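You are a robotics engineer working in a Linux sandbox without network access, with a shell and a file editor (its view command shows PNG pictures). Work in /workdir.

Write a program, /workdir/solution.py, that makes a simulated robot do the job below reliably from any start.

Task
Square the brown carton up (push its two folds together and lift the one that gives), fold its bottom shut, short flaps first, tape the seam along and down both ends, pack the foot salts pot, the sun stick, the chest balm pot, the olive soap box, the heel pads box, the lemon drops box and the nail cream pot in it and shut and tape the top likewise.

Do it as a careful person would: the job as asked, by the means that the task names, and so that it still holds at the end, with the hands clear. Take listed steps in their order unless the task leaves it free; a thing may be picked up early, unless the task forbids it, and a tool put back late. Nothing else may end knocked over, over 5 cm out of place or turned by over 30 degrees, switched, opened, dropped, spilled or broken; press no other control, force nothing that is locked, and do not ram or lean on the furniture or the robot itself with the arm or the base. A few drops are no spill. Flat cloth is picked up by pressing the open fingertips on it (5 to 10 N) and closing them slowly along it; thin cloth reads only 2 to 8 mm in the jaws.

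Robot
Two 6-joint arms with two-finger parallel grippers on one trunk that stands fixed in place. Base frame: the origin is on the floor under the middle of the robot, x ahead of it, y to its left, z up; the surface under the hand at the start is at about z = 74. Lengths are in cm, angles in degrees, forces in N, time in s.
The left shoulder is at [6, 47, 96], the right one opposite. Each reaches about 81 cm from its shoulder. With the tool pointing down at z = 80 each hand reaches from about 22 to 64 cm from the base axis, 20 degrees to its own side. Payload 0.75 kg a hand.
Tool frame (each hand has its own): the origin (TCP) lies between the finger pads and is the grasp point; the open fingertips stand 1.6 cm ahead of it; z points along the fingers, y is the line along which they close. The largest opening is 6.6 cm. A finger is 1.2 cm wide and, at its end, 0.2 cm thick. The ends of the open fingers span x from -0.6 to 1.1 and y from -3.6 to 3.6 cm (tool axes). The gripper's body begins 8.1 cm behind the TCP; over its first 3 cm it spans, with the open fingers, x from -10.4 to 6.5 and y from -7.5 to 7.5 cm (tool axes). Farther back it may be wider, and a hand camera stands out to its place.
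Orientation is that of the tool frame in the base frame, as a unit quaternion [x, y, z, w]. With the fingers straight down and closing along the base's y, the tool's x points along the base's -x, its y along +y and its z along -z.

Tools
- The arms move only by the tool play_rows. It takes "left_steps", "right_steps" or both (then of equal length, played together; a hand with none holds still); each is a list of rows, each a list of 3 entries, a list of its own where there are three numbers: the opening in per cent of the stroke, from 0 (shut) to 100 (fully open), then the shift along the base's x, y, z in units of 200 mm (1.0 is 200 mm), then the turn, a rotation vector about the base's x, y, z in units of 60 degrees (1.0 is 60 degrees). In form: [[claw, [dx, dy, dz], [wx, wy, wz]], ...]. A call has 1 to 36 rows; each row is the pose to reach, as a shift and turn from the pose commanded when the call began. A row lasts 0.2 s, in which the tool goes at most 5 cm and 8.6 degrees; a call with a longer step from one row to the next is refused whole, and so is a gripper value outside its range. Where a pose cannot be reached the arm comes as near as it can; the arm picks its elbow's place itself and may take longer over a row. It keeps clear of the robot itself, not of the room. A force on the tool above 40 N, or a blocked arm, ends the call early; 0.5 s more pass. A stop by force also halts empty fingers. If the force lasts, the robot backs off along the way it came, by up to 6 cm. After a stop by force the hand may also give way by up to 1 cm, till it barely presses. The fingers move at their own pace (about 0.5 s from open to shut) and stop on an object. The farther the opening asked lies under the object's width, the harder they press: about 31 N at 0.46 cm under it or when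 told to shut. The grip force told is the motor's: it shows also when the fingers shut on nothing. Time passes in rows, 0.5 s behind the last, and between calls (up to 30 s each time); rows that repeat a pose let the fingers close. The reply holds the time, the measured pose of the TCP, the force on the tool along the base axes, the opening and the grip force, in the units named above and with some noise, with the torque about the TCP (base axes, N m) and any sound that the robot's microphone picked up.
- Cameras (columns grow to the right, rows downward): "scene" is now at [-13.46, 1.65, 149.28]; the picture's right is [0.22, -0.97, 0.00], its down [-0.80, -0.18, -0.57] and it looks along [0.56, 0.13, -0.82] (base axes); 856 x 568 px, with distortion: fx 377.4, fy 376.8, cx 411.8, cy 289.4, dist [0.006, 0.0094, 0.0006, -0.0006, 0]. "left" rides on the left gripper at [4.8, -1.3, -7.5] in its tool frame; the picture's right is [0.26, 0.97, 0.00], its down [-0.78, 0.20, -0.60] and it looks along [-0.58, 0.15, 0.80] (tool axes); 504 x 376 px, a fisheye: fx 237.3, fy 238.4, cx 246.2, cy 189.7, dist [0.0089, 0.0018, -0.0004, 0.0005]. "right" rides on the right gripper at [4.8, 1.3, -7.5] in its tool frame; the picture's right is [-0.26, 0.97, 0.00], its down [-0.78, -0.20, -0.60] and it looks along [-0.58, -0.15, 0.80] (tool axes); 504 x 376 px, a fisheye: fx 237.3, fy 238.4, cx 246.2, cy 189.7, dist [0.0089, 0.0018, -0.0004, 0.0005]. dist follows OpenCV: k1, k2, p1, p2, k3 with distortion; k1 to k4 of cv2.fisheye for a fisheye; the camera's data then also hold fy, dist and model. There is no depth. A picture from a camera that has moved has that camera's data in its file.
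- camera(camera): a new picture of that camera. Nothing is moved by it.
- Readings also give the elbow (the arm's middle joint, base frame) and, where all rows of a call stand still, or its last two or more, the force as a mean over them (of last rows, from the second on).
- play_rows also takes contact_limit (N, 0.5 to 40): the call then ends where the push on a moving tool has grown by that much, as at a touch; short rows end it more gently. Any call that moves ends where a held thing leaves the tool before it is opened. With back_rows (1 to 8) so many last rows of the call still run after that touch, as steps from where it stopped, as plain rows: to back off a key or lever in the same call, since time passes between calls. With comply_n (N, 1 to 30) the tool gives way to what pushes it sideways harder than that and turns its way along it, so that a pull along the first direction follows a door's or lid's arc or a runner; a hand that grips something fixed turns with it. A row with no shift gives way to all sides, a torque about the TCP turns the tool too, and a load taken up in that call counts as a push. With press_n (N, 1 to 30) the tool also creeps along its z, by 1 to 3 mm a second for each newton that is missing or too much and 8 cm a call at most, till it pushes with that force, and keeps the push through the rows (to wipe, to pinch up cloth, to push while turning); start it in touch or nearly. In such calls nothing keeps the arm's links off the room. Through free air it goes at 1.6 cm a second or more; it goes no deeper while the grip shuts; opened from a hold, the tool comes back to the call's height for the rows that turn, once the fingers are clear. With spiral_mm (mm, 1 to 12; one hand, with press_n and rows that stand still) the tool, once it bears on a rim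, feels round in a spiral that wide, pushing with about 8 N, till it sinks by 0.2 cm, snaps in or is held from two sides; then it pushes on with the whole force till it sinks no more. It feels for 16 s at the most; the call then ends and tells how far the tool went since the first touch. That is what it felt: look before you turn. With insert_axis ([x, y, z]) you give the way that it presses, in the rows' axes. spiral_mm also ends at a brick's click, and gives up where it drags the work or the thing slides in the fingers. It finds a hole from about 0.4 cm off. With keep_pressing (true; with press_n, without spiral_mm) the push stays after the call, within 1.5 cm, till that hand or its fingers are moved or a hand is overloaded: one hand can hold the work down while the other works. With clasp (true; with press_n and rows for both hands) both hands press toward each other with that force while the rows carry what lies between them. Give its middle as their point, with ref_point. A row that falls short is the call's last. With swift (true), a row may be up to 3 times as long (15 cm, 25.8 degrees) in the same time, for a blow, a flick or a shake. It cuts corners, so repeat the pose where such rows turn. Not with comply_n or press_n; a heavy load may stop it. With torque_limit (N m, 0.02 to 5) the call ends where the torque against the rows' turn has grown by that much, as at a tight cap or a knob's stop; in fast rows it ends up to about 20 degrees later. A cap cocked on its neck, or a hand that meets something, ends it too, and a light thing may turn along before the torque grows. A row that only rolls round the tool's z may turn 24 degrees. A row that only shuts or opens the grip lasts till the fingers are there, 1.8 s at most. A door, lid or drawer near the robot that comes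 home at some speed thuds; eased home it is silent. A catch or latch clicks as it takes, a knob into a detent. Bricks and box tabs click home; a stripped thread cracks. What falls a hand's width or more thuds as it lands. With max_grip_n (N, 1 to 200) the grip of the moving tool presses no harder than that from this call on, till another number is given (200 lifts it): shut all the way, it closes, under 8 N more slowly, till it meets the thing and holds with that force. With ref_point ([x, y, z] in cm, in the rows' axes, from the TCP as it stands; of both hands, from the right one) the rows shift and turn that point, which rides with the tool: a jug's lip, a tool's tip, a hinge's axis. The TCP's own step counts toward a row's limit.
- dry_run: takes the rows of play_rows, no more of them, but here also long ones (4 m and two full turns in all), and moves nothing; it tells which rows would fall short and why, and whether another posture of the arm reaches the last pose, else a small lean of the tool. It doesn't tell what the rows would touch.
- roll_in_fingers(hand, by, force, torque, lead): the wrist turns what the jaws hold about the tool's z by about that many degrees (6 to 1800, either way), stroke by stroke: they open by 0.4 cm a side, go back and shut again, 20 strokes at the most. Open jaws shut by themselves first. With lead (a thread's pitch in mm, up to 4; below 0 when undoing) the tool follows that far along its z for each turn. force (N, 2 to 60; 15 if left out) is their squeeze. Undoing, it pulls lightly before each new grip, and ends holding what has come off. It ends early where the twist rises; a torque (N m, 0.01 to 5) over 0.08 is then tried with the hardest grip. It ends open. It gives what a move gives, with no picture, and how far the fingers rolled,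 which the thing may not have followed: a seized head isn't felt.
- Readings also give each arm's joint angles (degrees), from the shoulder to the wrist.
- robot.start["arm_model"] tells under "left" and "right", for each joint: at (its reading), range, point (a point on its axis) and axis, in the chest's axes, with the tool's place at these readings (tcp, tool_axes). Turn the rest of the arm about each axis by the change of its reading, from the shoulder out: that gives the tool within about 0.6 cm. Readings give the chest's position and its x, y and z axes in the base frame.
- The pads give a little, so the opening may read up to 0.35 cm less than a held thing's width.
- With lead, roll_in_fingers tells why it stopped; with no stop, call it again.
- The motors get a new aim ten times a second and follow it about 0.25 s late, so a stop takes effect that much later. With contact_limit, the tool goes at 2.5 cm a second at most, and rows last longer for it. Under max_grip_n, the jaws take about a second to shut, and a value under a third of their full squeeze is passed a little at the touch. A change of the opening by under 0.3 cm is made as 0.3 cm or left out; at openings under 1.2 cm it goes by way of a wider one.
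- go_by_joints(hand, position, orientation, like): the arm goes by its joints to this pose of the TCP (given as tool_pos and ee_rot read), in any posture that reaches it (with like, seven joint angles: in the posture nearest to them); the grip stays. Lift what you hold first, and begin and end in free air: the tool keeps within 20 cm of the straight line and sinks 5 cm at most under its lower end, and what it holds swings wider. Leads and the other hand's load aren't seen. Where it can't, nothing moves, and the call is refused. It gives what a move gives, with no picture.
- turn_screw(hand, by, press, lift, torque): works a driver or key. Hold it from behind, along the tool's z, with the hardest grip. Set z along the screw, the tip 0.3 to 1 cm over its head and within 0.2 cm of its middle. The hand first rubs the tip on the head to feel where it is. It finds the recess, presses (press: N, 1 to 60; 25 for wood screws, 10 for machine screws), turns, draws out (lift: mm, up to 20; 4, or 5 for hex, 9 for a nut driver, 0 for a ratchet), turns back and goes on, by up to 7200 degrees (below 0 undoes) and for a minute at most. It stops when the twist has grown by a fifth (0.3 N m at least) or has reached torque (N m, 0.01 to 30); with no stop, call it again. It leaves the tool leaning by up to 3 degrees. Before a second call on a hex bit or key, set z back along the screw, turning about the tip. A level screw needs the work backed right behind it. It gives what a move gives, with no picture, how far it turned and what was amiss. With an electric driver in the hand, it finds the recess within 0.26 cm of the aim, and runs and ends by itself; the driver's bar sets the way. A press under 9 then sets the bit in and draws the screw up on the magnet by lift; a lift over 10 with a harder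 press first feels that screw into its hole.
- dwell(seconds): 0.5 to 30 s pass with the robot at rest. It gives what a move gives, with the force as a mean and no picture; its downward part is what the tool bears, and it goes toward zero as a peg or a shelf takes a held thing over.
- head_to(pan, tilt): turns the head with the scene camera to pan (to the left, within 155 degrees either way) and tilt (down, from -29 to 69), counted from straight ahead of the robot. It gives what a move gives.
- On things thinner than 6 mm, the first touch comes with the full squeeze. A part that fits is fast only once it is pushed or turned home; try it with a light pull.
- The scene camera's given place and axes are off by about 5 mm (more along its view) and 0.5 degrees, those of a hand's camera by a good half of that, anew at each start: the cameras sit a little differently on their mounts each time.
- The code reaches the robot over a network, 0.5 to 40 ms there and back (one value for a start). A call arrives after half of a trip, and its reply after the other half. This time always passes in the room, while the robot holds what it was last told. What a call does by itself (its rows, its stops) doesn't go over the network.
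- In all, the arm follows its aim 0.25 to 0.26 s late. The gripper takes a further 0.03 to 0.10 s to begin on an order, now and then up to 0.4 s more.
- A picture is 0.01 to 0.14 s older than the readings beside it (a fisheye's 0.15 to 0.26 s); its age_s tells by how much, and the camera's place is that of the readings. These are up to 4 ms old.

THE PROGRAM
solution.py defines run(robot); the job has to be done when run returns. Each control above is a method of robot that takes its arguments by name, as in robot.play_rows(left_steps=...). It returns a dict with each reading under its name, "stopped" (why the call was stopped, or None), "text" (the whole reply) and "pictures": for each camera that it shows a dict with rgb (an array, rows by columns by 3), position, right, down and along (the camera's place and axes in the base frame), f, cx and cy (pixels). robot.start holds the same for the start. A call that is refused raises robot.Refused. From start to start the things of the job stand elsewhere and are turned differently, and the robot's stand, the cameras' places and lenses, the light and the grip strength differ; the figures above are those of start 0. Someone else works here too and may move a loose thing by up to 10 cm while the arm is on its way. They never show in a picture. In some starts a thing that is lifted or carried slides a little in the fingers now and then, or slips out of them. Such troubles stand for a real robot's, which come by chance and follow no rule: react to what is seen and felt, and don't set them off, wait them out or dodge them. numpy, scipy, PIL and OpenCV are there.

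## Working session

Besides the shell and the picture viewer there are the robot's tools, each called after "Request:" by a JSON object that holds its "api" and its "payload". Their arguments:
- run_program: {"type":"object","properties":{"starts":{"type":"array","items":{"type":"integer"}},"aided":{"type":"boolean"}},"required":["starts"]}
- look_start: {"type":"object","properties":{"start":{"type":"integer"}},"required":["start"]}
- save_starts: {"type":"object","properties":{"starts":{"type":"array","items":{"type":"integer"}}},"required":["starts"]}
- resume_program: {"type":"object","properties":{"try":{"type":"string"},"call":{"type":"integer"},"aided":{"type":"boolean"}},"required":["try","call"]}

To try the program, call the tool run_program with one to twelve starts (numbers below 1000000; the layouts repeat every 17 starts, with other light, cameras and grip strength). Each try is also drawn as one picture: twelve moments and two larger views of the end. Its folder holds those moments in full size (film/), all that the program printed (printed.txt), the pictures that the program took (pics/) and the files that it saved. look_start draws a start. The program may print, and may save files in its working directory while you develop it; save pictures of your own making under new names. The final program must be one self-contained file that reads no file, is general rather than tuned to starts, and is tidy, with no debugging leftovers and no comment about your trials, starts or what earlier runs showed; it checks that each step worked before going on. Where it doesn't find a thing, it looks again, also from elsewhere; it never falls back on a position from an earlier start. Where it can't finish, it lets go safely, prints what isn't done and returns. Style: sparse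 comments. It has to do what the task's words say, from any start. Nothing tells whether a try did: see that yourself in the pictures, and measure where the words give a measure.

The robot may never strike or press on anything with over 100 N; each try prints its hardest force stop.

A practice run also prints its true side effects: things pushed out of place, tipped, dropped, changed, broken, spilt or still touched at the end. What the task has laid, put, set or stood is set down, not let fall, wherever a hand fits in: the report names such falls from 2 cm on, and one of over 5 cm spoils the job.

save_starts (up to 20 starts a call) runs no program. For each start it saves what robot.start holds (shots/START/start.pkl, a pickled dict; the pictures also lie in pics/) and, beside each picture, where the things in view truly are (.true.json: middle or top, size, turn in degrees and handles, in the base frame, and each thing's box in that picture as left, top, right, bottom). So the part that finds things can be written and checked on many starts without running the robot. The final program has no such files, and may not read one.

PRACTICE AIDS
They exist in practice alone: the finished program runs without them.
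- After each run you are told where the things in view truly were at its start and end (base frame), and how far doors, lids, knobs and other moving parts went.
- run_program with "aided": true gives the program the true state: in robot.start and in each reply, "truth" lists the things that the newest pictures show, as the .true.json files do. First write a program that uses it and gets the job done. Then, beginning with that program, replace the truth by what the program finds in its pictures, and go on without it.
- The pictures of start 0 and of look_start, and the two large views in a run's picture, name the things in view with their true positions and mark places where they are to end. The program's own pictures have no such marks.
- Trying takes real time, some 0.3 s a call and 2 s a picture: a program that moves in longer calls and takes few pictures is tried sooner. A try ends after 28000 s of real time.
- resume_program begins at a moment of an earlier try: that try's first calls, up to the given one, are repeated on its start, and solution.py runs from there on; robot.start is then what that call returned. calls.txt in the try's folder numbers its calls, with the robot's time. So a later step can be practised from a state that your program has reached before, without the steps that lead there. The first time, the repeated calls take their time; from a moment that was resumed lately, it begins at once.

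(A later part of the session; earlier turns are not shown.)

```bash
cd /workdir && cat src/d_fit.py src/e_calib.py src/f_items.py src/j_job.py
```

```text
# ---------------------------------------------------------------- fitting edges to pictures

STEP, LINE, EITHER = 0, 1, 2
Edges = namedtuple('Edges', 'points kind')
Sketch = namedtuple('Sketch', 'view pixels kind shown')


def edges(lines):
    """Cuts lines (start, end, kind, number of pieces) into pieces, each with its start, middle and end."""
    points = [np.add(a, np.subtract(b, a) * ((np.arange(n)[:, None] + (0, .5, 1)) / n)[..., None]) for a, b, _, n in lines]
    return Edges(np.concatenate(points), np.repeat([line[2] for line in lines], [line[3] for line in lines]))


def sketch(view, pieces, shown=1, eye=None):
    p, R = eye or (view.p, view.R)
    return Sketch(view, view.project(pieces.points, eye), pieces.kind, shown * ((pieces.points[:, 1] - p) @ R[:, 2] > 3))


def responses(drawn, reach):
    """For each piece, its normal, and how much the picture looks like its edge at each half pixel's offset."""
    a, middle, b = np.moveaxis(drawn.pixels, 1, 0)
    length = np.linalg.norm(b - a, axis=1)
    normal = (b - a)[:, ::-1] * (1, -1) / (length[:, None] + 1e-6)
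    t = np.linspace(-.85, .85, 8)[:, None]
    along = middle[:, None] + (b - a)[:, None] * t / 2 + ((a + b) / 2 - middle)[:, None] * t ** 2
    offsets = np.arange(-reach - 3, reach + 3.1, .5)
    grid = (along[:, :, None] + normal[:, None, None] * offsets[:, None]).astype(np.float32).reshape(-1, len(offsets), 2)
    seen = cv2.remap(drawn.view.clear, grid, None, cv2.INTER_NEAREST).reshape(len(a), 8, -1)
    tone = cv2.remap(drawn.view.tone, grid, None, cv2.INTER_LINEAR).reshape(len(a), 8, -1, 3)
    seen = seen[:, :, :-12] * seen[:, :, 12:]
    step = np.linalg.norm(((tone[:, :, 8:-4] - tone[:, :, 4:-8]) * seen[..., None]).mean(1), axis=2) * 1.3
    light = tone[..., 0]
    line = ((np.minimum(light[:, :, :-12], light[:, :, 12:]) - light[:, :, 6:-6]) * seen).mean(1).clip(0) * 2
    strength = np.choose(drawn.kind[:, None], [step, line, np.maximum(step, 1.5 * line)])
    near = cv2.dilate(strength, np.ones((1, 11), np.uint8)) + 1e-4
    weight = drawn.shown * np.clip(length / 8, 0, 1)
    return normal, (strength / near) ** 3 * near / (near + .08) * weight[:, None]


def linearised(model, x, spread, reach):
    drawn = model(x)
    normal, table = map(np.vstack, zip(*(responses(d, reach) for d in drawn)))
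    middles = [np.vstack([d.pixels[:, 1] for d in sketches])
               for sketches in [drawn] + [model(x + .05 * step) for step in np.diag(spread)]]
    return ((np.array(middles[1:]) - middles[0]) * normal).sum(2).T / .05, table.astype(np.float32)


def search(model, guess, spread, reach=24):
    """The numbers, near a guess, with which the model's edges lie best on the pictures, and each piece's score."""
    rng = np.random.default_rng(0)
    guess, spread = np.asarray(guess, float), np.asarray(spread, float)
    x, one = guess, np.eye(len(guess))
    for limit, size in ((reach, 3000), (7, 400)):
        J, table = linearised(model, x, spread, limit)
        used = table.max(1) > 0
        if not used.any():
            break
        J, table = J[used], np.pad(table[used], ((0, 0), (1, 1)))
        stiffness = J.T @ J / len(J)
        crowd = rng.multivariate_normal(0 * x, np.linalg.inv(one + stiffness / (limit / 2.5) ** 2), size)
        for blur in np.repeat(np.geomspace(limit / 6, .6, 5), 2):
            soft = cv2.GaussianBlur(table, (0, 1), 2 * blur) * (1 + blur) ** .5
            at = np.clip(np.rint(2 * (crowd @ J.T + limit) + 1), 0, table.shape[1] - 1).astype(int)
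            score = soft[np.arange(len(J)), at].sum(1) - .5 * ((crowd + (x - guess) / spread) ** 2).sum(1)
            best = crowd[np.argsort(-score)[:40]]
            jitter = rng.multivariate_normal(0 * x, np.linalg.inv(4 * one + stiffness / blur ** 2 * len(x)), 400)
            crowd = np.vstack([best, best[(40 * rng.random(400) ** 2).astype(int)] + jitter])
        x = x + best[:5].mean(0) * spread
    return refine(model, x, guess, spread)


def refine(model, x, guess, spread, rounds=3):
    offsets = np.arange(-4, 4.1, .5)
    for _ in range(rounds):
        J, table = linearised(model, x, spread, 4)
        near = table * np.exp(-offsets ** 2 / 18)
        peak = near.argmax(1)
        around = table ** 2 * (np.abs(offsets - offsets[peak, None]) < 1.1)
        off = around @ offsets / (around.sum(1) + 1e-9)
        step = np.zeros(len(x))
        for _ in range(4):
            score = table[np.arange(len(table)), peak] / (1 + (off - J @ step) ** 2 / 2)
            step = np.linalg.solve(J.T * score @ J + np.eye(len(x)), J.T * score @ off - (x - guess) / spread)
        x = x + step * spread
    return x, score


# ---------------------------------------------------------------- finding the bench, and the arms' own errors

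SURVEY = [(15, 22, 93, 60, 78, 4), (13, 28, 89, 57, 81, 86), (40, -13, 150, 125, 25, 55), (71, 40, 54, -17, 92, 57),
          (80, 20, 88, -37, 78, 14), (80, 38, 63, -50, 88, -130), (28, 21, 82, 20, 79, -100)]
ARM_ERRORS = vec(1, 1, 1, 2, 2, 6, .3, .3, .3, .3, .3, .3)
HEAD_ERRORS = np.full(6, .6)


def placed(pieces, x, y, yaw, z=0):
    return pieces._replace(points=pieces.points @ rz(yaw).T + (x, y, z))


def joined(*parts):
    return Edges(*map(np.concatenate, zip(*parts)))


BOARD_EDGES = edges([line for s in (1, -1) for line in (((17 * s, -47, BOARD), (17 * s, 47, BOARD), STEP, 30),
                                                        ((-17, 47 * s, BOARD), (17, 47 * s, BOARD), STEP, 11))])
FLAT_EDGES = edges([line for s in (1, -1) for line in (
    ((5.8 * s, 3.58, 76.05), (12.3 * s, 3.58, 76.05), LINE, 2),
    ((4.68 * s, 4, 76.25), (4.68 * s, 18, 75.6), LINE, 4), ((5.09 * s, 3, 76.25), (5.09 * s, -18, 76.07), LINE, 6),
    ((12.4 * s, 4, 76.25), (12.4 * s, 18, 75.6), EITHER, 4), ((12.75 * s, 3, 76.25), (12.75 * s, -18, 76.07), EITHER, 6))]
    + [((-12.4, 18.52, 75.6), (12.4, 18.52, 75.6), EITHER, 8), ((-12.7, -18.4, 76.07), (12.7, -18.4, 76.07), EITHER, 8)])


def best_search(model, guesses, spread, reach=24):
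    return max((search(model, guess, spread, reach) for guess in guesses), key=lambda found: found[1].sum())


def find_bench(view):
    """The places (x, y, yaw) of the board and of the flat carton on it."""
    def in_sight(pieces):
        return [sketch(view, pieces, pieces.points[:, 1, 0] > 23.5)]

    both = joined(BOARD_EDGES, FLAT_EDGES)
    guesses = [(x, y, 0) for x in (35, 39, 43) for y in (-7, -2, 3)]
    near = best_search(lambda x: in_sight(placed(both, *x)), guesses, (3, 3, 3))[0]
    board, score = search(lambda x: in_sight(placed(BOARD_EDGES, *x)), near, (1, 1, 1), 10)
    if score.mean() < .2:
        raise Failed('the packing board is not to be seen')
    return board, find_flat(view, board)


def find_flat(view, near):
    guesses = [near + (x, y, 0) for x in (0, -6, 6) for y in (0, -6, 6)]
    flat, score = best_search(lambda x: [sketch(view, placed(FLAT_EDGES, *x))], guesses, (3, 3, 4))
    if score.mean() < .12:
        raise Failed('the flat carton is not to be seen')
    return flat


def arm_errors(arm, shots, bench):
    """First guess of an arm's joint offsets and camera mount, from where each of its views was truly taken."""
    eyes = []
    for view, joints in shots:
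        roll = forward(arm.side, joints)[1][:, 2]
        error, score = best_search(lambda x: [sketch(view, bench, eye=view.nudged(x))],
                                   [np.r_[0, 0, 0, roll * a] for a in (0, -8, 8)], (1, 1, 1, 3, 3, 3), 30)
        if score.sum() > 22:
            eyes.append((view, joints, view.nudged(error)))
    if len(eyes) < 4:
        raise Failed(f'the {arm.side} camera does not make out the bench')

    def misfit(x):
        pairs = [(arm.eye(view, joints, x), seen) for view, joints, seen in eyes]
        return np.concatenate([x / ARM_ERRORS] + [np.r_[(a[0] - b[0]) / .2, turn_of(a[1] @ b[1].T) / .4] for a, b in pairs])

    return least_squares(misfit, np.zeros(12), loss='soft_l1').x


def fit_errors(body, scene, shots, board, flat):
    """Sets the errors of both arms and of the scene camera so that all views agree; returns the board's place."""
    def bench(x):
        return joined(placed(BOARD_EDGES, *x[:3]), placed(FLAT_EDGES, *x[3:6]))

    def model(x):
        pieces = bench(x)
        return [sketch(scene, pieces, eye=scene.nudged(x[6:12]))] + [
            sketch(view, pieces, eye=arm.eye(view, joints, errors))
            for arm, errors in ((body.left, x[12:24]), (body.right, x[24:])) for view, joints in shots[arm.side]]

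    guess = np.r_[board, flat, np.zeros(30)]
    spread = np.r_[np.full(6, 2), HEAD_ERRORS, ARM_ERRORS, ARM_ERRORS]
    x = np.concatenate([guess[:12]] + [arm_errors(arm, shots[arm.side], bench(guess)) for arm in (body.left, body.right)])
    x, score = refine(model, x, guess, spread, 6)
    body.head = x[6:12]
    for arm, errors in ((body.left, x[12:24]), (body.right, x[24:])):
        arm.offset, arm.mount = errors[:6], errors[6:]
        arm.aim = arm.pose_at(arm.q)
    return x[:3], x[3:6]


# ---------------------------------------------------------------- finding the goods

HUES = {'blue': [(-.65, -.75), (-.9, -.95), (-1.15, -1.1)], 'purple': [(-.03, -.7), (.1, -.9), (.28, -1.2)],
        'pink': [(.38, -.4), (.6, -.55), (.42, -.66)], 'green': [(-.36, .33), (-.55, .3)],
        'yellow': [(.05, .75), (-.05, 1.05), (.15, 1.1)], 'orange': [(.65, .65), (.5, .5), (.7, .85)],
        'red': [(.65, -.15), (1, -.05), (1.4, .1)], 'white': [(-.2, -.3)],
        'grey': [(-.39, -.45)], 'wood': [(0, 0), (.1, .03), (-.1, -.08), (.25, .18)]}


def hue_maps(view, wood):
    """How far each pixel has each hue; wood is the board's own tone for this camera."""
    tone = view.tone - wood
    like = {name: np.max([np.exp(-((tone[..., 1] - a) ** 2 + (tone[..., 2] - b) ** 2) / .035) for a, b in hues], 0)
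            for name, hues in HUES.items()}
    bright = np.clip((tone[..., 0] - .25) / .15, 0, 1)
    like['white'], like['grey'] = like['white'] + like['grey'] * bright, like['grey'] * (1 - bright)
    total = sum(like.values()) + 1e-3
    return {name: np.where(view.clear, share / total, .3).astype(np.float32) for name, share in like.items()}


def wood_tone(views, board):
    spots = np.array([(x, y, BOARD) for x in range(-12, 17, 2) for y in range(-44, 45, 2) if abs(y) > 19])
    spots = spots @ rz(board[2]).T + (*board[:2], 0)
    return np.median(np.vstack([sample(view.tone, view.project(spots))[sample(view.clear, view.project(spots)) > 0]
                                for view in views]), 0)


def sample(image, pixels, outside=0):
    flat = pixels.reshape(-1, 2).astype(np.float32)
    grid = np.resize(flat, (len(flat) // 1000 + 1, 1000, 2))
    values = cv2.remap(image, grid, None, cv2.INTER_LINEAR, borderValue=(outside,) * 3)
    return values.reshape(-1, *image.shape[2:])[:len(flat)].reshape(*pixels.shape[:-1], *image.shape[2:])


class Item:
    """A pot or a box. It is painted in bands, each (up to this share of its height, its hues)."""

    def __init__(self, name, size, mark, *bands):
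        self.name, self.mark, self.round = name, mark, len(size) == 2
        self.size = vec(size[0], *size[-2:])
        self.centre = self.axes = None
        self.packed = False
        angles = np.arange(12) * 30
        ring = np.column_stack([cos(angles), sin(angles)]) if self.round else vec((1, 1), (-1, 1), (-1, -1), (1, -1))
        n = len(ring)
        self.corners = np.vstack([np.column_stack([ring, np.full(n, z)]) for z in (-1, 1)]) * self.size / 2
        one, following = np.eye(2 * n), np.roll(np.arange(n), -1)
        low, high = one[:n], one[n:]
        across, ups = ((.5,), (.08, .25, .42, .58, .75, .92)) if self.round else ((.12, .5, .88), (.08, .3, .5, .7, .92))
        spots = [((1 - u) * ((1 - t) * low[i] + t * low[k]) + u * ((1 - t) * high[i] + t * high[k]), i, u)
                 for i, k in enumerate(following) for t in across for u in ups]
        spots += [(r * cap[i] + (1 - r) * cap.mean(0), n + u, u) for u, cap in enumerate((low, high))
                  for i in range(0, n, n // 4) for r in (.3, .8)]
        self.spots, self.spot_face, heights = map(np.array, zip(*spots))
        self.spot_band = np.searchsorted([band[0] for band in bands], heights)
        self.hues = [band[1:] for band in bands]
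        rims = [(i, k, i, n) for i, k in enumerate(following)] + [(n + i, n + k, i, n + 1) for i, k in enumerate(following)]
        self.rims = np.array(rims + [(k, n + k, i, k) for i, k in enumerate(following)])
        sides = np.cross(self.corners[following] - self.corners[:n], Z) * self.size[2]
        cap = self.size[0] * self.size[1] * (.75 if self.round else 1)
        self.faces = np.vstack([sides, -cap * Z, cap * Z])
        self.face_middles = np.vstack([(self.corners[:n] + self.corners[n + following]) / 2, np.outer((-.5, .5), self.size * Z)])

    @property
    def tilt(self):
        return math.degrees(math.acos(min(1, abs(self.axes[2, 2]))))

    def block(self):
        return Block(self.centre, self.axes, self.size / 2 * ((.9, .9, 1) if self.round else 1))

    def likeness(self, view, centres, axes, outline=True):
        """How well each of these poses explains a view, from about 0 to 2."""
        pixels = view.project(centres[:, None] + self.corners @ axes.transpose(0, 2, 1))
        eye = np.einsum('hi,hij->hj', view.p - centres, axes)
        facing = ((eye[:, None] - self.face_middles) * self.faces).sum(2)
        weight = facing.clip(0)[:, self.spot_face] / np.bincount(self.spot_face)[self.spot_face]
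        at, painted = self.spots @ pixels, np.zeros(weight.shape)
        for i, hues in enumerate(self.hues):
            painted[:, self.spot_band == i] = sample(view.hue(hues), at[:, self.spot_band == i], .3)
        score = (painted * weight).sum(1) / weight.sum(1)
        if not outline:
            return score
        a, b = pixels[:, self.rims[:, 0]], pixels[:, self.rims[:, 1]]
        length = np.linalg.norm(b - a, axis=2) + 1e-6
        nx, ny = np.moveaxis((b - a)[..., ::-1] * (1, -1) / length[..., None], -1, 0)[..., None]
        length = length * (facing[:, self.rims[:, 2]] * facing[:, self.rims[:, 3]] < 0)
        along = a[:, :, None] + (b - a)[:, :, None] * vec(.12, .38, .62, .88)[:, None]
        xx, xy, yy = np.moveaxis(sample(view.slopes, along), -1, 0)
        edge = np.sqrt((xx * nx * nx + 2 * xy * nx * ny + yy * ny * ny).clip(0))
        middle = pixels.mean(1)[:, None, None]
        spilt = sample(view.hue((self.mark,)), middle + (along - middle) * 1.22, .3)
        return score + ((edge / (edge + .07) - .6 * spilt).mean(2) * length).sum(1) / (length.sum(1) + 1e-6)

    def posed(self, x, floor):
        """Poses from rows of (x, y, spin, tilt about x, tilt about y, lowest height); floor(points) is what bears it."""
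        axes = (Rotation.from_rotvec(np.radians(x[:, 3:6] * (1, 1, 0))) * Rotation.from_euler('z', x[:, 2:3], True)).as_matrix()
        corners = self.corners @ axes.transpose(0, 2, 1) + x[:, None, :3] * (1, 1, 0)
        return np.column_stack([x[:, :2], (floor(corners) - corners[..., 2]).max(1) + x[:, 5]]), axes

    def best_pose(self, views, floor, crowd, spread, rounds=9):
        rng = np.random.default_rng(0)
        for i in range(rounds):
            score = sum(self.likeness(view, *self.posed(crowd, floor)) for view in views) / len(views) - .1 * crowd[:, 5] ** 2
            order = np.argsort(-score)[:16]
            best, top = crowd[order], score[order[0]]
            crowd = np.vstack([best, best[(16 * rng.random(150) ** 1.5).astype(int)] + rng.normal(0, spread * .7 ** i, (150, 6))])
        return top, best[0]

    def fit(self, views, floor, near, within=2.5):
        """Takes the pose round a place that suits the views best, standing or toppled, and returns how well it does."""
        rng = np.random.default_rng(1)
        spin = 0 if self.round else 1
        crowd = np.column_stack([near[:2] + rng.uniform(-within, within, (1400, 2)), spin * rng.uniform(0, 180, 1400),
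                                 np.zeros((1400, 3))])
        standing = self.best_pose(views, floor, crowd[:400], vec(.6, .6, 15 * spin, 0, 0, 0))
        heading, tilt = rng.uniform(0, 360, 1400), np.minimum(rng.uniform(15, 130, 1400), 90)
        crowd[:, 3:5] = np.column_stack([-sin(heading), cos(heading)]) * tilt[:, None]
        crowd[:, 2] = spin * (heading + 90 * rng.integers(0, 2, 1400))
        toppled = self.best_pose(views, floor, crowd, vec(.6, .6, 10 * spin, 10, 10, .15), 11)
        score, x = toppled if toppled[0] > standing[0] + .04 and np.hypot(*toppled[1][3:5]) > 14 else standing
        self.centre, self.axes = (part[0] for part in self.posed(x[None], floor))
        return score

    def likely_places(self, view, floor, count=3):
        spots = np.array([(x, y, 77.5) for x in np.arange(20, 78, 1.5) for y in np.arange(-66, 66, 1.5)])
        marked = sample(cv2.blur(view.hue((self.mark,)) * view.clear, (21, 21)), view.project(spots))
        spots, marked = spots[marked > .012], marked[marked > .012]
        places = []
        if len(spots):
            scores = [self.likeness(view, *self.posed(np.column_stack([spots[:, :2], np.tile(rest, (len(spots), 1))]), floor), False)
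                      for rest in ((0, 0, 0, 0), (90, 0, 0, 0), (90, 0, 70, 0), (0, 90, 0, 0), (0, -90, 0, 0), (90, 0, -90, 0))]
            for spot in spots[np.argsort(-np.max(scores, 0) - 3 * marked.clip(0, .08))]:
                if len(places) < count and all(np.linalg.norm(spot - place) > 5 for place in places):
                    places.append(spot)
        return places


def goods():
    return [Item('foot salts pot', (4.6, 7.5), 'purple', (1, 'purple')),
            Item('sun stick', (3.6, 7.8), 'orange', (.6, 'orange'), (1, 'white')),
            Item('chest balm pot', (5, 4.2), 'blue', (1, 'blue')),
            Item('olive soap box', (5, 3, 7.5), 'green', (1, 'green')),
            Item('heel pads box', (5, 2.8, 7), 'red', (.2, 'red', 'pink'), (1, 'white', 'red')),
            Item('lemon drops box', (4.5, 3.2, 6), 'yellow', (.35, 'yellow', 'green'), (.95, 'yellow'), (1, 'yellow', 'green')),
            Item('nail cream pot', (4.2, 5), 'pink', (1, 'pink'))]


# ---------------------------------------------------------------- the job

class Job:
    def __init__(self, robot):
        self.body = Body(robot)
        self.left, self.right = self.body.left, self.body.right

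    def rest(self, arm):
        return Pose(vec(31, 41 * arm.sign, 108), DOWN, STROKE)

    def park(self, *arms):
        for arm in arms:
            self.body.travel(arm, self.rest(arm))

    def get_ready(self):
        body = self.body
        body.things['bench'] = between_corners((0, -70, 0), (110, 70, 86))
        body.things['sheet'] = between_corners((66, -70, 0), (110, 70, 106))
        body.take(body.robot.head_to(pan=0, tilt=50))
        self.park(self.left, self.right)
        scene = body.look()
        board, flat = find_bench(scene)
        body.furniture = furniture(board[1])
        shots = {side: [] for side in SIDE}
        for arm in (self.left, self.right):
            for q in SURVEY:
                body.travel(arm, arm.pose_at(vec(*q)))
                shots[arm.side].append((body.look(arm), arm.joints))
            self.park(arm)
        self.board, self.flat = fit_errors(body, scene, shots, board, flat)
```

```bash
cd /workdir && cat src/dev.py mk2.py e2.py fake.py L.py c9.py
```

```text
import pickle, base64, zlib
np.set_printoptions(precision=2, suppress=True, linewidth=160)
def fm(v, n=1): return '(' + ','.join(f'{x:.{n}f}' for x in v) + ')'
class Spy:
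    """dev wrapper: keeps the newest truth, logs everything"""
    def __init__(s, robot): s._r = robot; s.start = robot.start; s.Refused = robot.Refused; s.T = {}; s.last = robot.start; s.n = CALL0; s.tag = ''; s.note(robot.start)
    def note(s, r):
        if r.get('truth'): s.T = {t['name'].replace('brown carton ', ''): t for t in r['truth']}
        if 'time_s' in r: s.last = r
    def __getattr__(s, k):
        f = getattr(s._r, k)
        def g(**a):
            r = f(**a); s.n += 1; s.note(r)
            if r.get('stopped'): print('STOP', s.n, r['stopped'][:80])
            for key in r:
                if 'reach' in key: print('SHORT', s.n, key[:10], r[key])
            if k == 'camera':
                c = r['pictures'][a['camera']]
                with open('shots.pkl', 'ab') as o: pickle.dump((s.n, s.tag, a['camera'], {**c, 'rgb': cv2.imencode('.png', c['rgb'])[1]}, r.get('truth'), {k: v for k, v in s.last.items() if k not in ('pictures', 'text', 'truth')}), o)
            return r
        return g
def flatten(o,seen):
    if isinstance(o,(Spy,View)): return None
    if isinstance(o,tuple) and hasattr(o,'_fields'): return ('#T',type(o).__name__,[flatten(x,seen) for x in o])
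    if type(o).__name__ in globals() and hasattr(o,'__dict__') and not isinstance(o,np.ndarray):
        if id(o) in seen: return ('#R',id(o))
        seen.add(id(o)); return ('#O',type(o).__name__,id(o),{k:flatten(v,seen) for k,v in o.__dict__.items() if not callable(v)})
    if isinstance(o,dict): return {k:flatten(v,seen) for k,v in o.items()}
    if isinstance(o,(list,tuple)): return type(o)(flatten(x,seen) for x in o)
    return o
def unflatten(o,seen):
    if isinstance(o,tuple) and o and isinstance(o[0],str) and o[0][:1]=='#':
        if o[0]=='#T': return globals()[o[1]](*[unflatten(x,seen) for x in o[2]])
        if o[0]=='#R': return seen[o[1]]
        x=seen[o[2]]=object.__new__(globals()[o[1]]); x.__dict__.update({k:unflatten(v,seen) for k,v in o[3].items()}); return x
    if isinstance(o,dict): return {k:unflatten(v,seen) for k,v in o.items()}
    if isinstance(o,(list,tuple)): return type(o)(unflatten(x,seen) for x in o)
    return o
def save(j,name): pickle.dump((j.body.robot.n,flatten(j,set())),open(f'ck_{name}.pkl','wb'))
def restore(blob,robot):
    j=unflatten(pickle.loads(zlib.decompress(base64.b64decode(blob)))[1],{}); j.body.robot=robot; return j
def flaps(b):
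    return ' '.join(f"{''.join(w[0] for w in n.split()[:2])}={t['now']:.0f}" for n, t in sorted(b.robot.T.items()) if 'flap' in n)
def tbox(b, end='bottom'):
    T = b.robot.T; P = {k: vec(*T[f'{k} {end} flap']['pivot']) for k in ('left', 'right', 'front', 'back') if f'{k} {end} flap' in T}
    if 'left' in P and 'right' in P: c = (P['left'] + P['right']) / 2; n = unit((P['left'] - P['right']) * vec(1, 1, 0))
    else: c = (P['front'] + P['back']) / 2 - .4 * Z; n = unit(np.cross(Z, P['back'] - P['front']))
    return c, n * np.sign(n @ vec(-.5, 1, 0))
def guntrue(b):
    t = b.robot.T['red tape gun']; h = vec(*t['handles'][0]); d = unit(vec(*t['centre']) - h)
    w = unit(np.cross(d, -b.right.R[:, 1])); u = turn(-10.2 * w) @ d; G = np.column_stack([u, np.cross(w, u), w])
    return h + 23.5 * u - 3.3 * G[:, 1], G
import sys,glob,pickle,base64,zlib
# mk2.py [run start checkpoint]: solution.py = src/[a-y]_*.py + dev.py + e2.py
src=''.join(open(f).read() for f in sorted(glob.glob('src/[a-y]_*.py')))
st='STATE=None\nCALL0=0\nFROM=None\n'
if len(sys.argv)>3:
    run=glob.glob(f'runs/{sys.argv[1].zfill(3)}_start{sys.argv[2]}')[0]; raw=open(f'{run}/ck_{sys.argv[3]}.pkl','rb').read(); n=pickle.loads(raw)[0]
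    st=f'STATE={base64.b64encode(zlib.compress(raw))!r}\nCALL0={n}\nFROM={sys.argv[3]!r}\n'; print('resume',run[5:],n)
open('solution.py','w').write(src+open('src/dev.py').read()+st+open('e2.py').read())
def run(robot):
    robot=Spy(robot); j=Job(robot); b=j.body; j.get_ready(); print(j.board,j.flat,b.head)
    for a in (j.left,j.right): print(a.offset,a.mount)
    save(j,'ready')
    for a in (j.left,j.right):
        cp,C=lens(a.side); k=a.sign; y=j.board[1]
        for t,az in (((38,y+28*k,77),-10*k),((58,y+28*k,77),-25*k),((54,y+14*k,77),-45*k)):
            R=rz(az)@ry(-22)@DOWN; P=Pose(vec(*t)+R@vec(0,0,-15),R,STROKE); robot.tag='survey'; b.travel(a,P); b.look(a)
        j.park(a)
from L import *
class Fake:
    Refused=RuntimeError
    def __init__(s,q=None):
        s.q=q or {'left':vec(37.1,11.8,83.7,0,85.5,36.9),'right':vec(53.9,25.9,67.8,0,87.3,53.7)}; s.g=dict(left=6.59,right=6.59); s.t=0; s.log=[]; s.calls=0; s.tag=''; s.watch=None; s.start=s.reply()
    def reply(s):
        s.calls+=1; r={'stopped':None}
        for h in SIDE: r[h+'_joint angles']=np.insert(s.q[h],2,0); r[h+'_opening']=s.g[h]
        return r
    def note(s):
        s.log.append((s.tag,dict(s.q),dict(s.g)))
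        if s.watch: s.watch(s)
    def play_rows(s,left_steps=None,right_steps=None,**o):
        W={h:w for h,w in (('left',left_steps),('right',right_steps)) if w}; P={h:forward(h,s.q[h]) for h in W}
        for i in range(len(list(W.values())[0])):
            for h,w in W.items():
                g,d,r=w[i]; Q=[wrap(q) for q in inverse(h,P[h][0]+20*vec(*d),turn(60*vec(*r))@P[h][1])]
                q=min(Q,key=lambda q:np.abs(q-s.q[h]).max())
                if room(q)<-.5 and q[2]>14 or np.abs(q-s.q[h]).max()>40 or q[4]*s.q[h][4]<0: print('BAD',s.tag,h,fm(s.q[h],0),fm(q,0))
                s.q[h]=q; s.g[h]=g*STROKE/100
            s.t+=.2; s.note()
        s.t+=.5; return s.reply()
    def go_by_joints(s,hand,position,orientation,like):
        q=np.delete(like,2)
        for x in np.linspace(s.q[hand],q,6): s.q[hand]=x; s.note()
        s.t+=1.5; return s.reply()
    def head_to(s,**a): return s.reply()
    def dwell(s,seconds): s.t+=seconds; return s.reply()
import glob
exec(''.join(open(f).read() for f in sorted(glob.glob('/workdir/src/[a-y]_*.py'))))
CALL0=0
exec(open('/workdir/src/dev.py').read())
from PIL import Image
from mont import mont
def shots(run):
    run=glob.glob(f'/workdir/runs/{str(run).zfill(3)}*')[0]; out=[]
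    with open(run+'/shots.pkl','rb') as f:
        while True:
            try: n,tag,cam,c,tr,r=pickle.load(f)
            except EOFError: return out
            c['rgb']=cv2.imdecode(c['rgb'],1); out.append((n,tag,cam,c,tr,r))
import tools
def view(S,target=(36,-9,92),f=700,w=504,h=376,cols=3):
    mont([tools.upright(s[3],list(target),f=f,w=w,h=h) if s[2]=='scene' else Image.fromarray(s[3]['rgb']).resize((w,h)) for s in S],'/workdir/v/a.png',cols,labels=[f'{s[0]} {s[1]}' for s in S])
HAND=np.array([(0,3.6,1.6),(0,-3.6,1.6)]+[(x,y,z) for x in (-2.5,2.5) for y in (-7.5,7.5) for z in (-8.1,-11)]+[(6.5,y,z) for y in (-2,2) for z in (-7.5,-11)]+[(-10.4,y,z) for y in (-3,3) for z in (-9,-15)]+[(x,y,-20) for x in (-4,4) for y in (-4,4)])
def clear(P):
    W=P.p+HAND@P.R.T; plat=np.maximum(W[:,0]-18.5,W[:,2]-83.3).min()
    return min(plat,(W[2:,2]-74.9).min())
def track(side,way,q=None,first=None):
    Q=[]
    for P in way:
        S=postures(side,P.p,P.R)
        if not S: return None
        q=(S[first or 0] if q is None else min(S,key=lambda s:np.abs(s-q).max())); Q.append(q)
    return np.array(Q)
def marg(side,way):
    best=-99
    for f in (0,1):
        Q=track(side,way,first=f)
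        if Q is not None: best=max(best,min(min(room(q) for q in Q),60-np.abs(np.diff(Q,axis=0)).max() if len(Q)>1 else 99))
    return best
def yawn(y): return vec(-sin(y),cos(y),0)

def shots(run,start=None):
    run=sorted(glob.glob(f'/workdir/runs/{str(run).zfill(3)}_start{"*" if start is None else start}'))[0]; out=[]
    with open(run+'/shots.pkl','rb') as f:
        while True:
            try: n,tag,cam,c,tr,r=pickle.load(f)
            except EOFError: return out
            c['rgb']=cv2.imdecode(c['rgb'],1); out.append((n,tag,cam,c,tr,r))
def ortho(v,x0,x1,y0,y1,z,ppc=10,F=None):
    xs=x1-np.arange(int((x1-x0)*ppc))/ppc; ys=y1-np.arange(int((y1-y0)*ppc))/ppc
    A,B=np.meshgrid(xs,ys,indexing='ij'); P=np.stack([A,B,np.full(A.shape,z)],-1)
    if F is not None: P=F[0]+P@F[1].T
    uv=v.project(P).astype(np.float32)
    return cv2.remap(v.rgb,uv[...,0],uv[...,1],cv2.INTER_CUBIC)
def draw(d,s=None,scale=1):
    im=cv2.resize(d.view.rgb,None,fx=scale,fy=scale,interpolation=cv2.INTER_CUBIC)
    for i,m in enumerate(d.pixels[:,1]):
        if not d.shown[i] or np.abs(m).max()>3000: continue
        m=(m+.5)*scale-.5; cv2.circle(im,tuple(int(x*4) for x in m),5,(0,255,0) if s is None or s[i]>.25 else (255,0,255),-1,cv2.LINE_AA,2)
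    return Image.fromarray(im)
def ck(run,start,name='ready'):
    return unflatten(pickle.load(open(f'/workdir/runs/{run:03d}_start{start}/ck_{name}.pkl','rb'))[1],{})
def trueview(j,s):
    v=View(s[3]); cam=s[2]
    v.p,v.R=v.nudged(j.body.head) if cam=='scene' else j.body.arms[cam].eye(v,np.delete(vec(*s[5][cam+'_joint angles']),2)); return v
import json
def truth(st):
    T={}
    for f in sorted(glob.glob(f'/workdir/shots/{st%17}/pics/*.true.json')):
        for t in json.load(open(f))['things']: T[t['name']]=t
    return T
def calibrated(st):
    from fake import Fake
    j=Job(Fake()); b=j.body; j.board,j.flat,b.head,A=pickle.load(open(f'/workdir/runs/063_start{st}/cal.pkl','rb'))
    for h,(o,m) in A.items(): b.arms[h].offset,b.arms[h].mount=o,m
    return j
from L import *
import time,sys
def outline(im,v,it,col=(0,255,255),scale=1):
    px=(v.project(it.centre+it.corners@it.axes.T)+.5)*scale-.5
    cv2.polylines(im,[cv2.convexHull((px*4).astype(np.int32))],True,col,1,cv2.LINE_AA,2)
def setup(st):
    j=calibrated(st); S=shots(63,st); V=[trueview(j,s) for s in S]
    for cam in ('scene','left','right'):
        U=[v for v,s in zip(V,S) if s[2]==cam]; w=wood_tone(U[:7],j.board)
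        for v in U: v.wood=w
    def floor(P):
        q=(P[...,:2]-j.board[:2])@rz(j.board[2])[:2,:2]; return np.where((np.abs(q[...,0])<17)&(np.abs(q[...,1])<47),BOARD,TABLE)
    T=truth(st); tb=T['packing board']; off=lambda p: np.r_[j.board[:2],0]+rz(j.board[2]-(tb['yaw']+90))@(vec(*p)-vec(*tb['centre'][:2],0))
    return j,S,V,floor,T,off
if __name__=='__main__':
  ims=[]
  for st in (0,2,3,7,9,10,13,16):
    j,S,V,floor,T,off=setup(st); v=V[0]; im=cv2.resize(v.rgb,None,fx=2,fy=2,interpolation=cv2.INTER_CUBIC); t0=time.time(); line=''
    for it in goods():
        c=off(T[it.name]['centre']); res=[]
        for p in it.likely_places(v,floor): res.append((it.fit([v],floor,p),it.centre,it.axes))
        res.sort(key=lambda r:-r[0]); _,it.centre,it.axes=res[0]; outline(im,v,it,scale=2); e=np.linalg.norm(it.centre-c)
        line+=f" {it.name[:4]} {e:.1f} t{it.tilt:.0f}/{T[it.name]['tilt']} s{fm([r[0] for r in res],2)}"
    print(st,line,round(time.time()-t0,1)); ims.append(Image.fromarray(im[390:750,430:1330]))
  mont(ims,'v/a.png',2)
```

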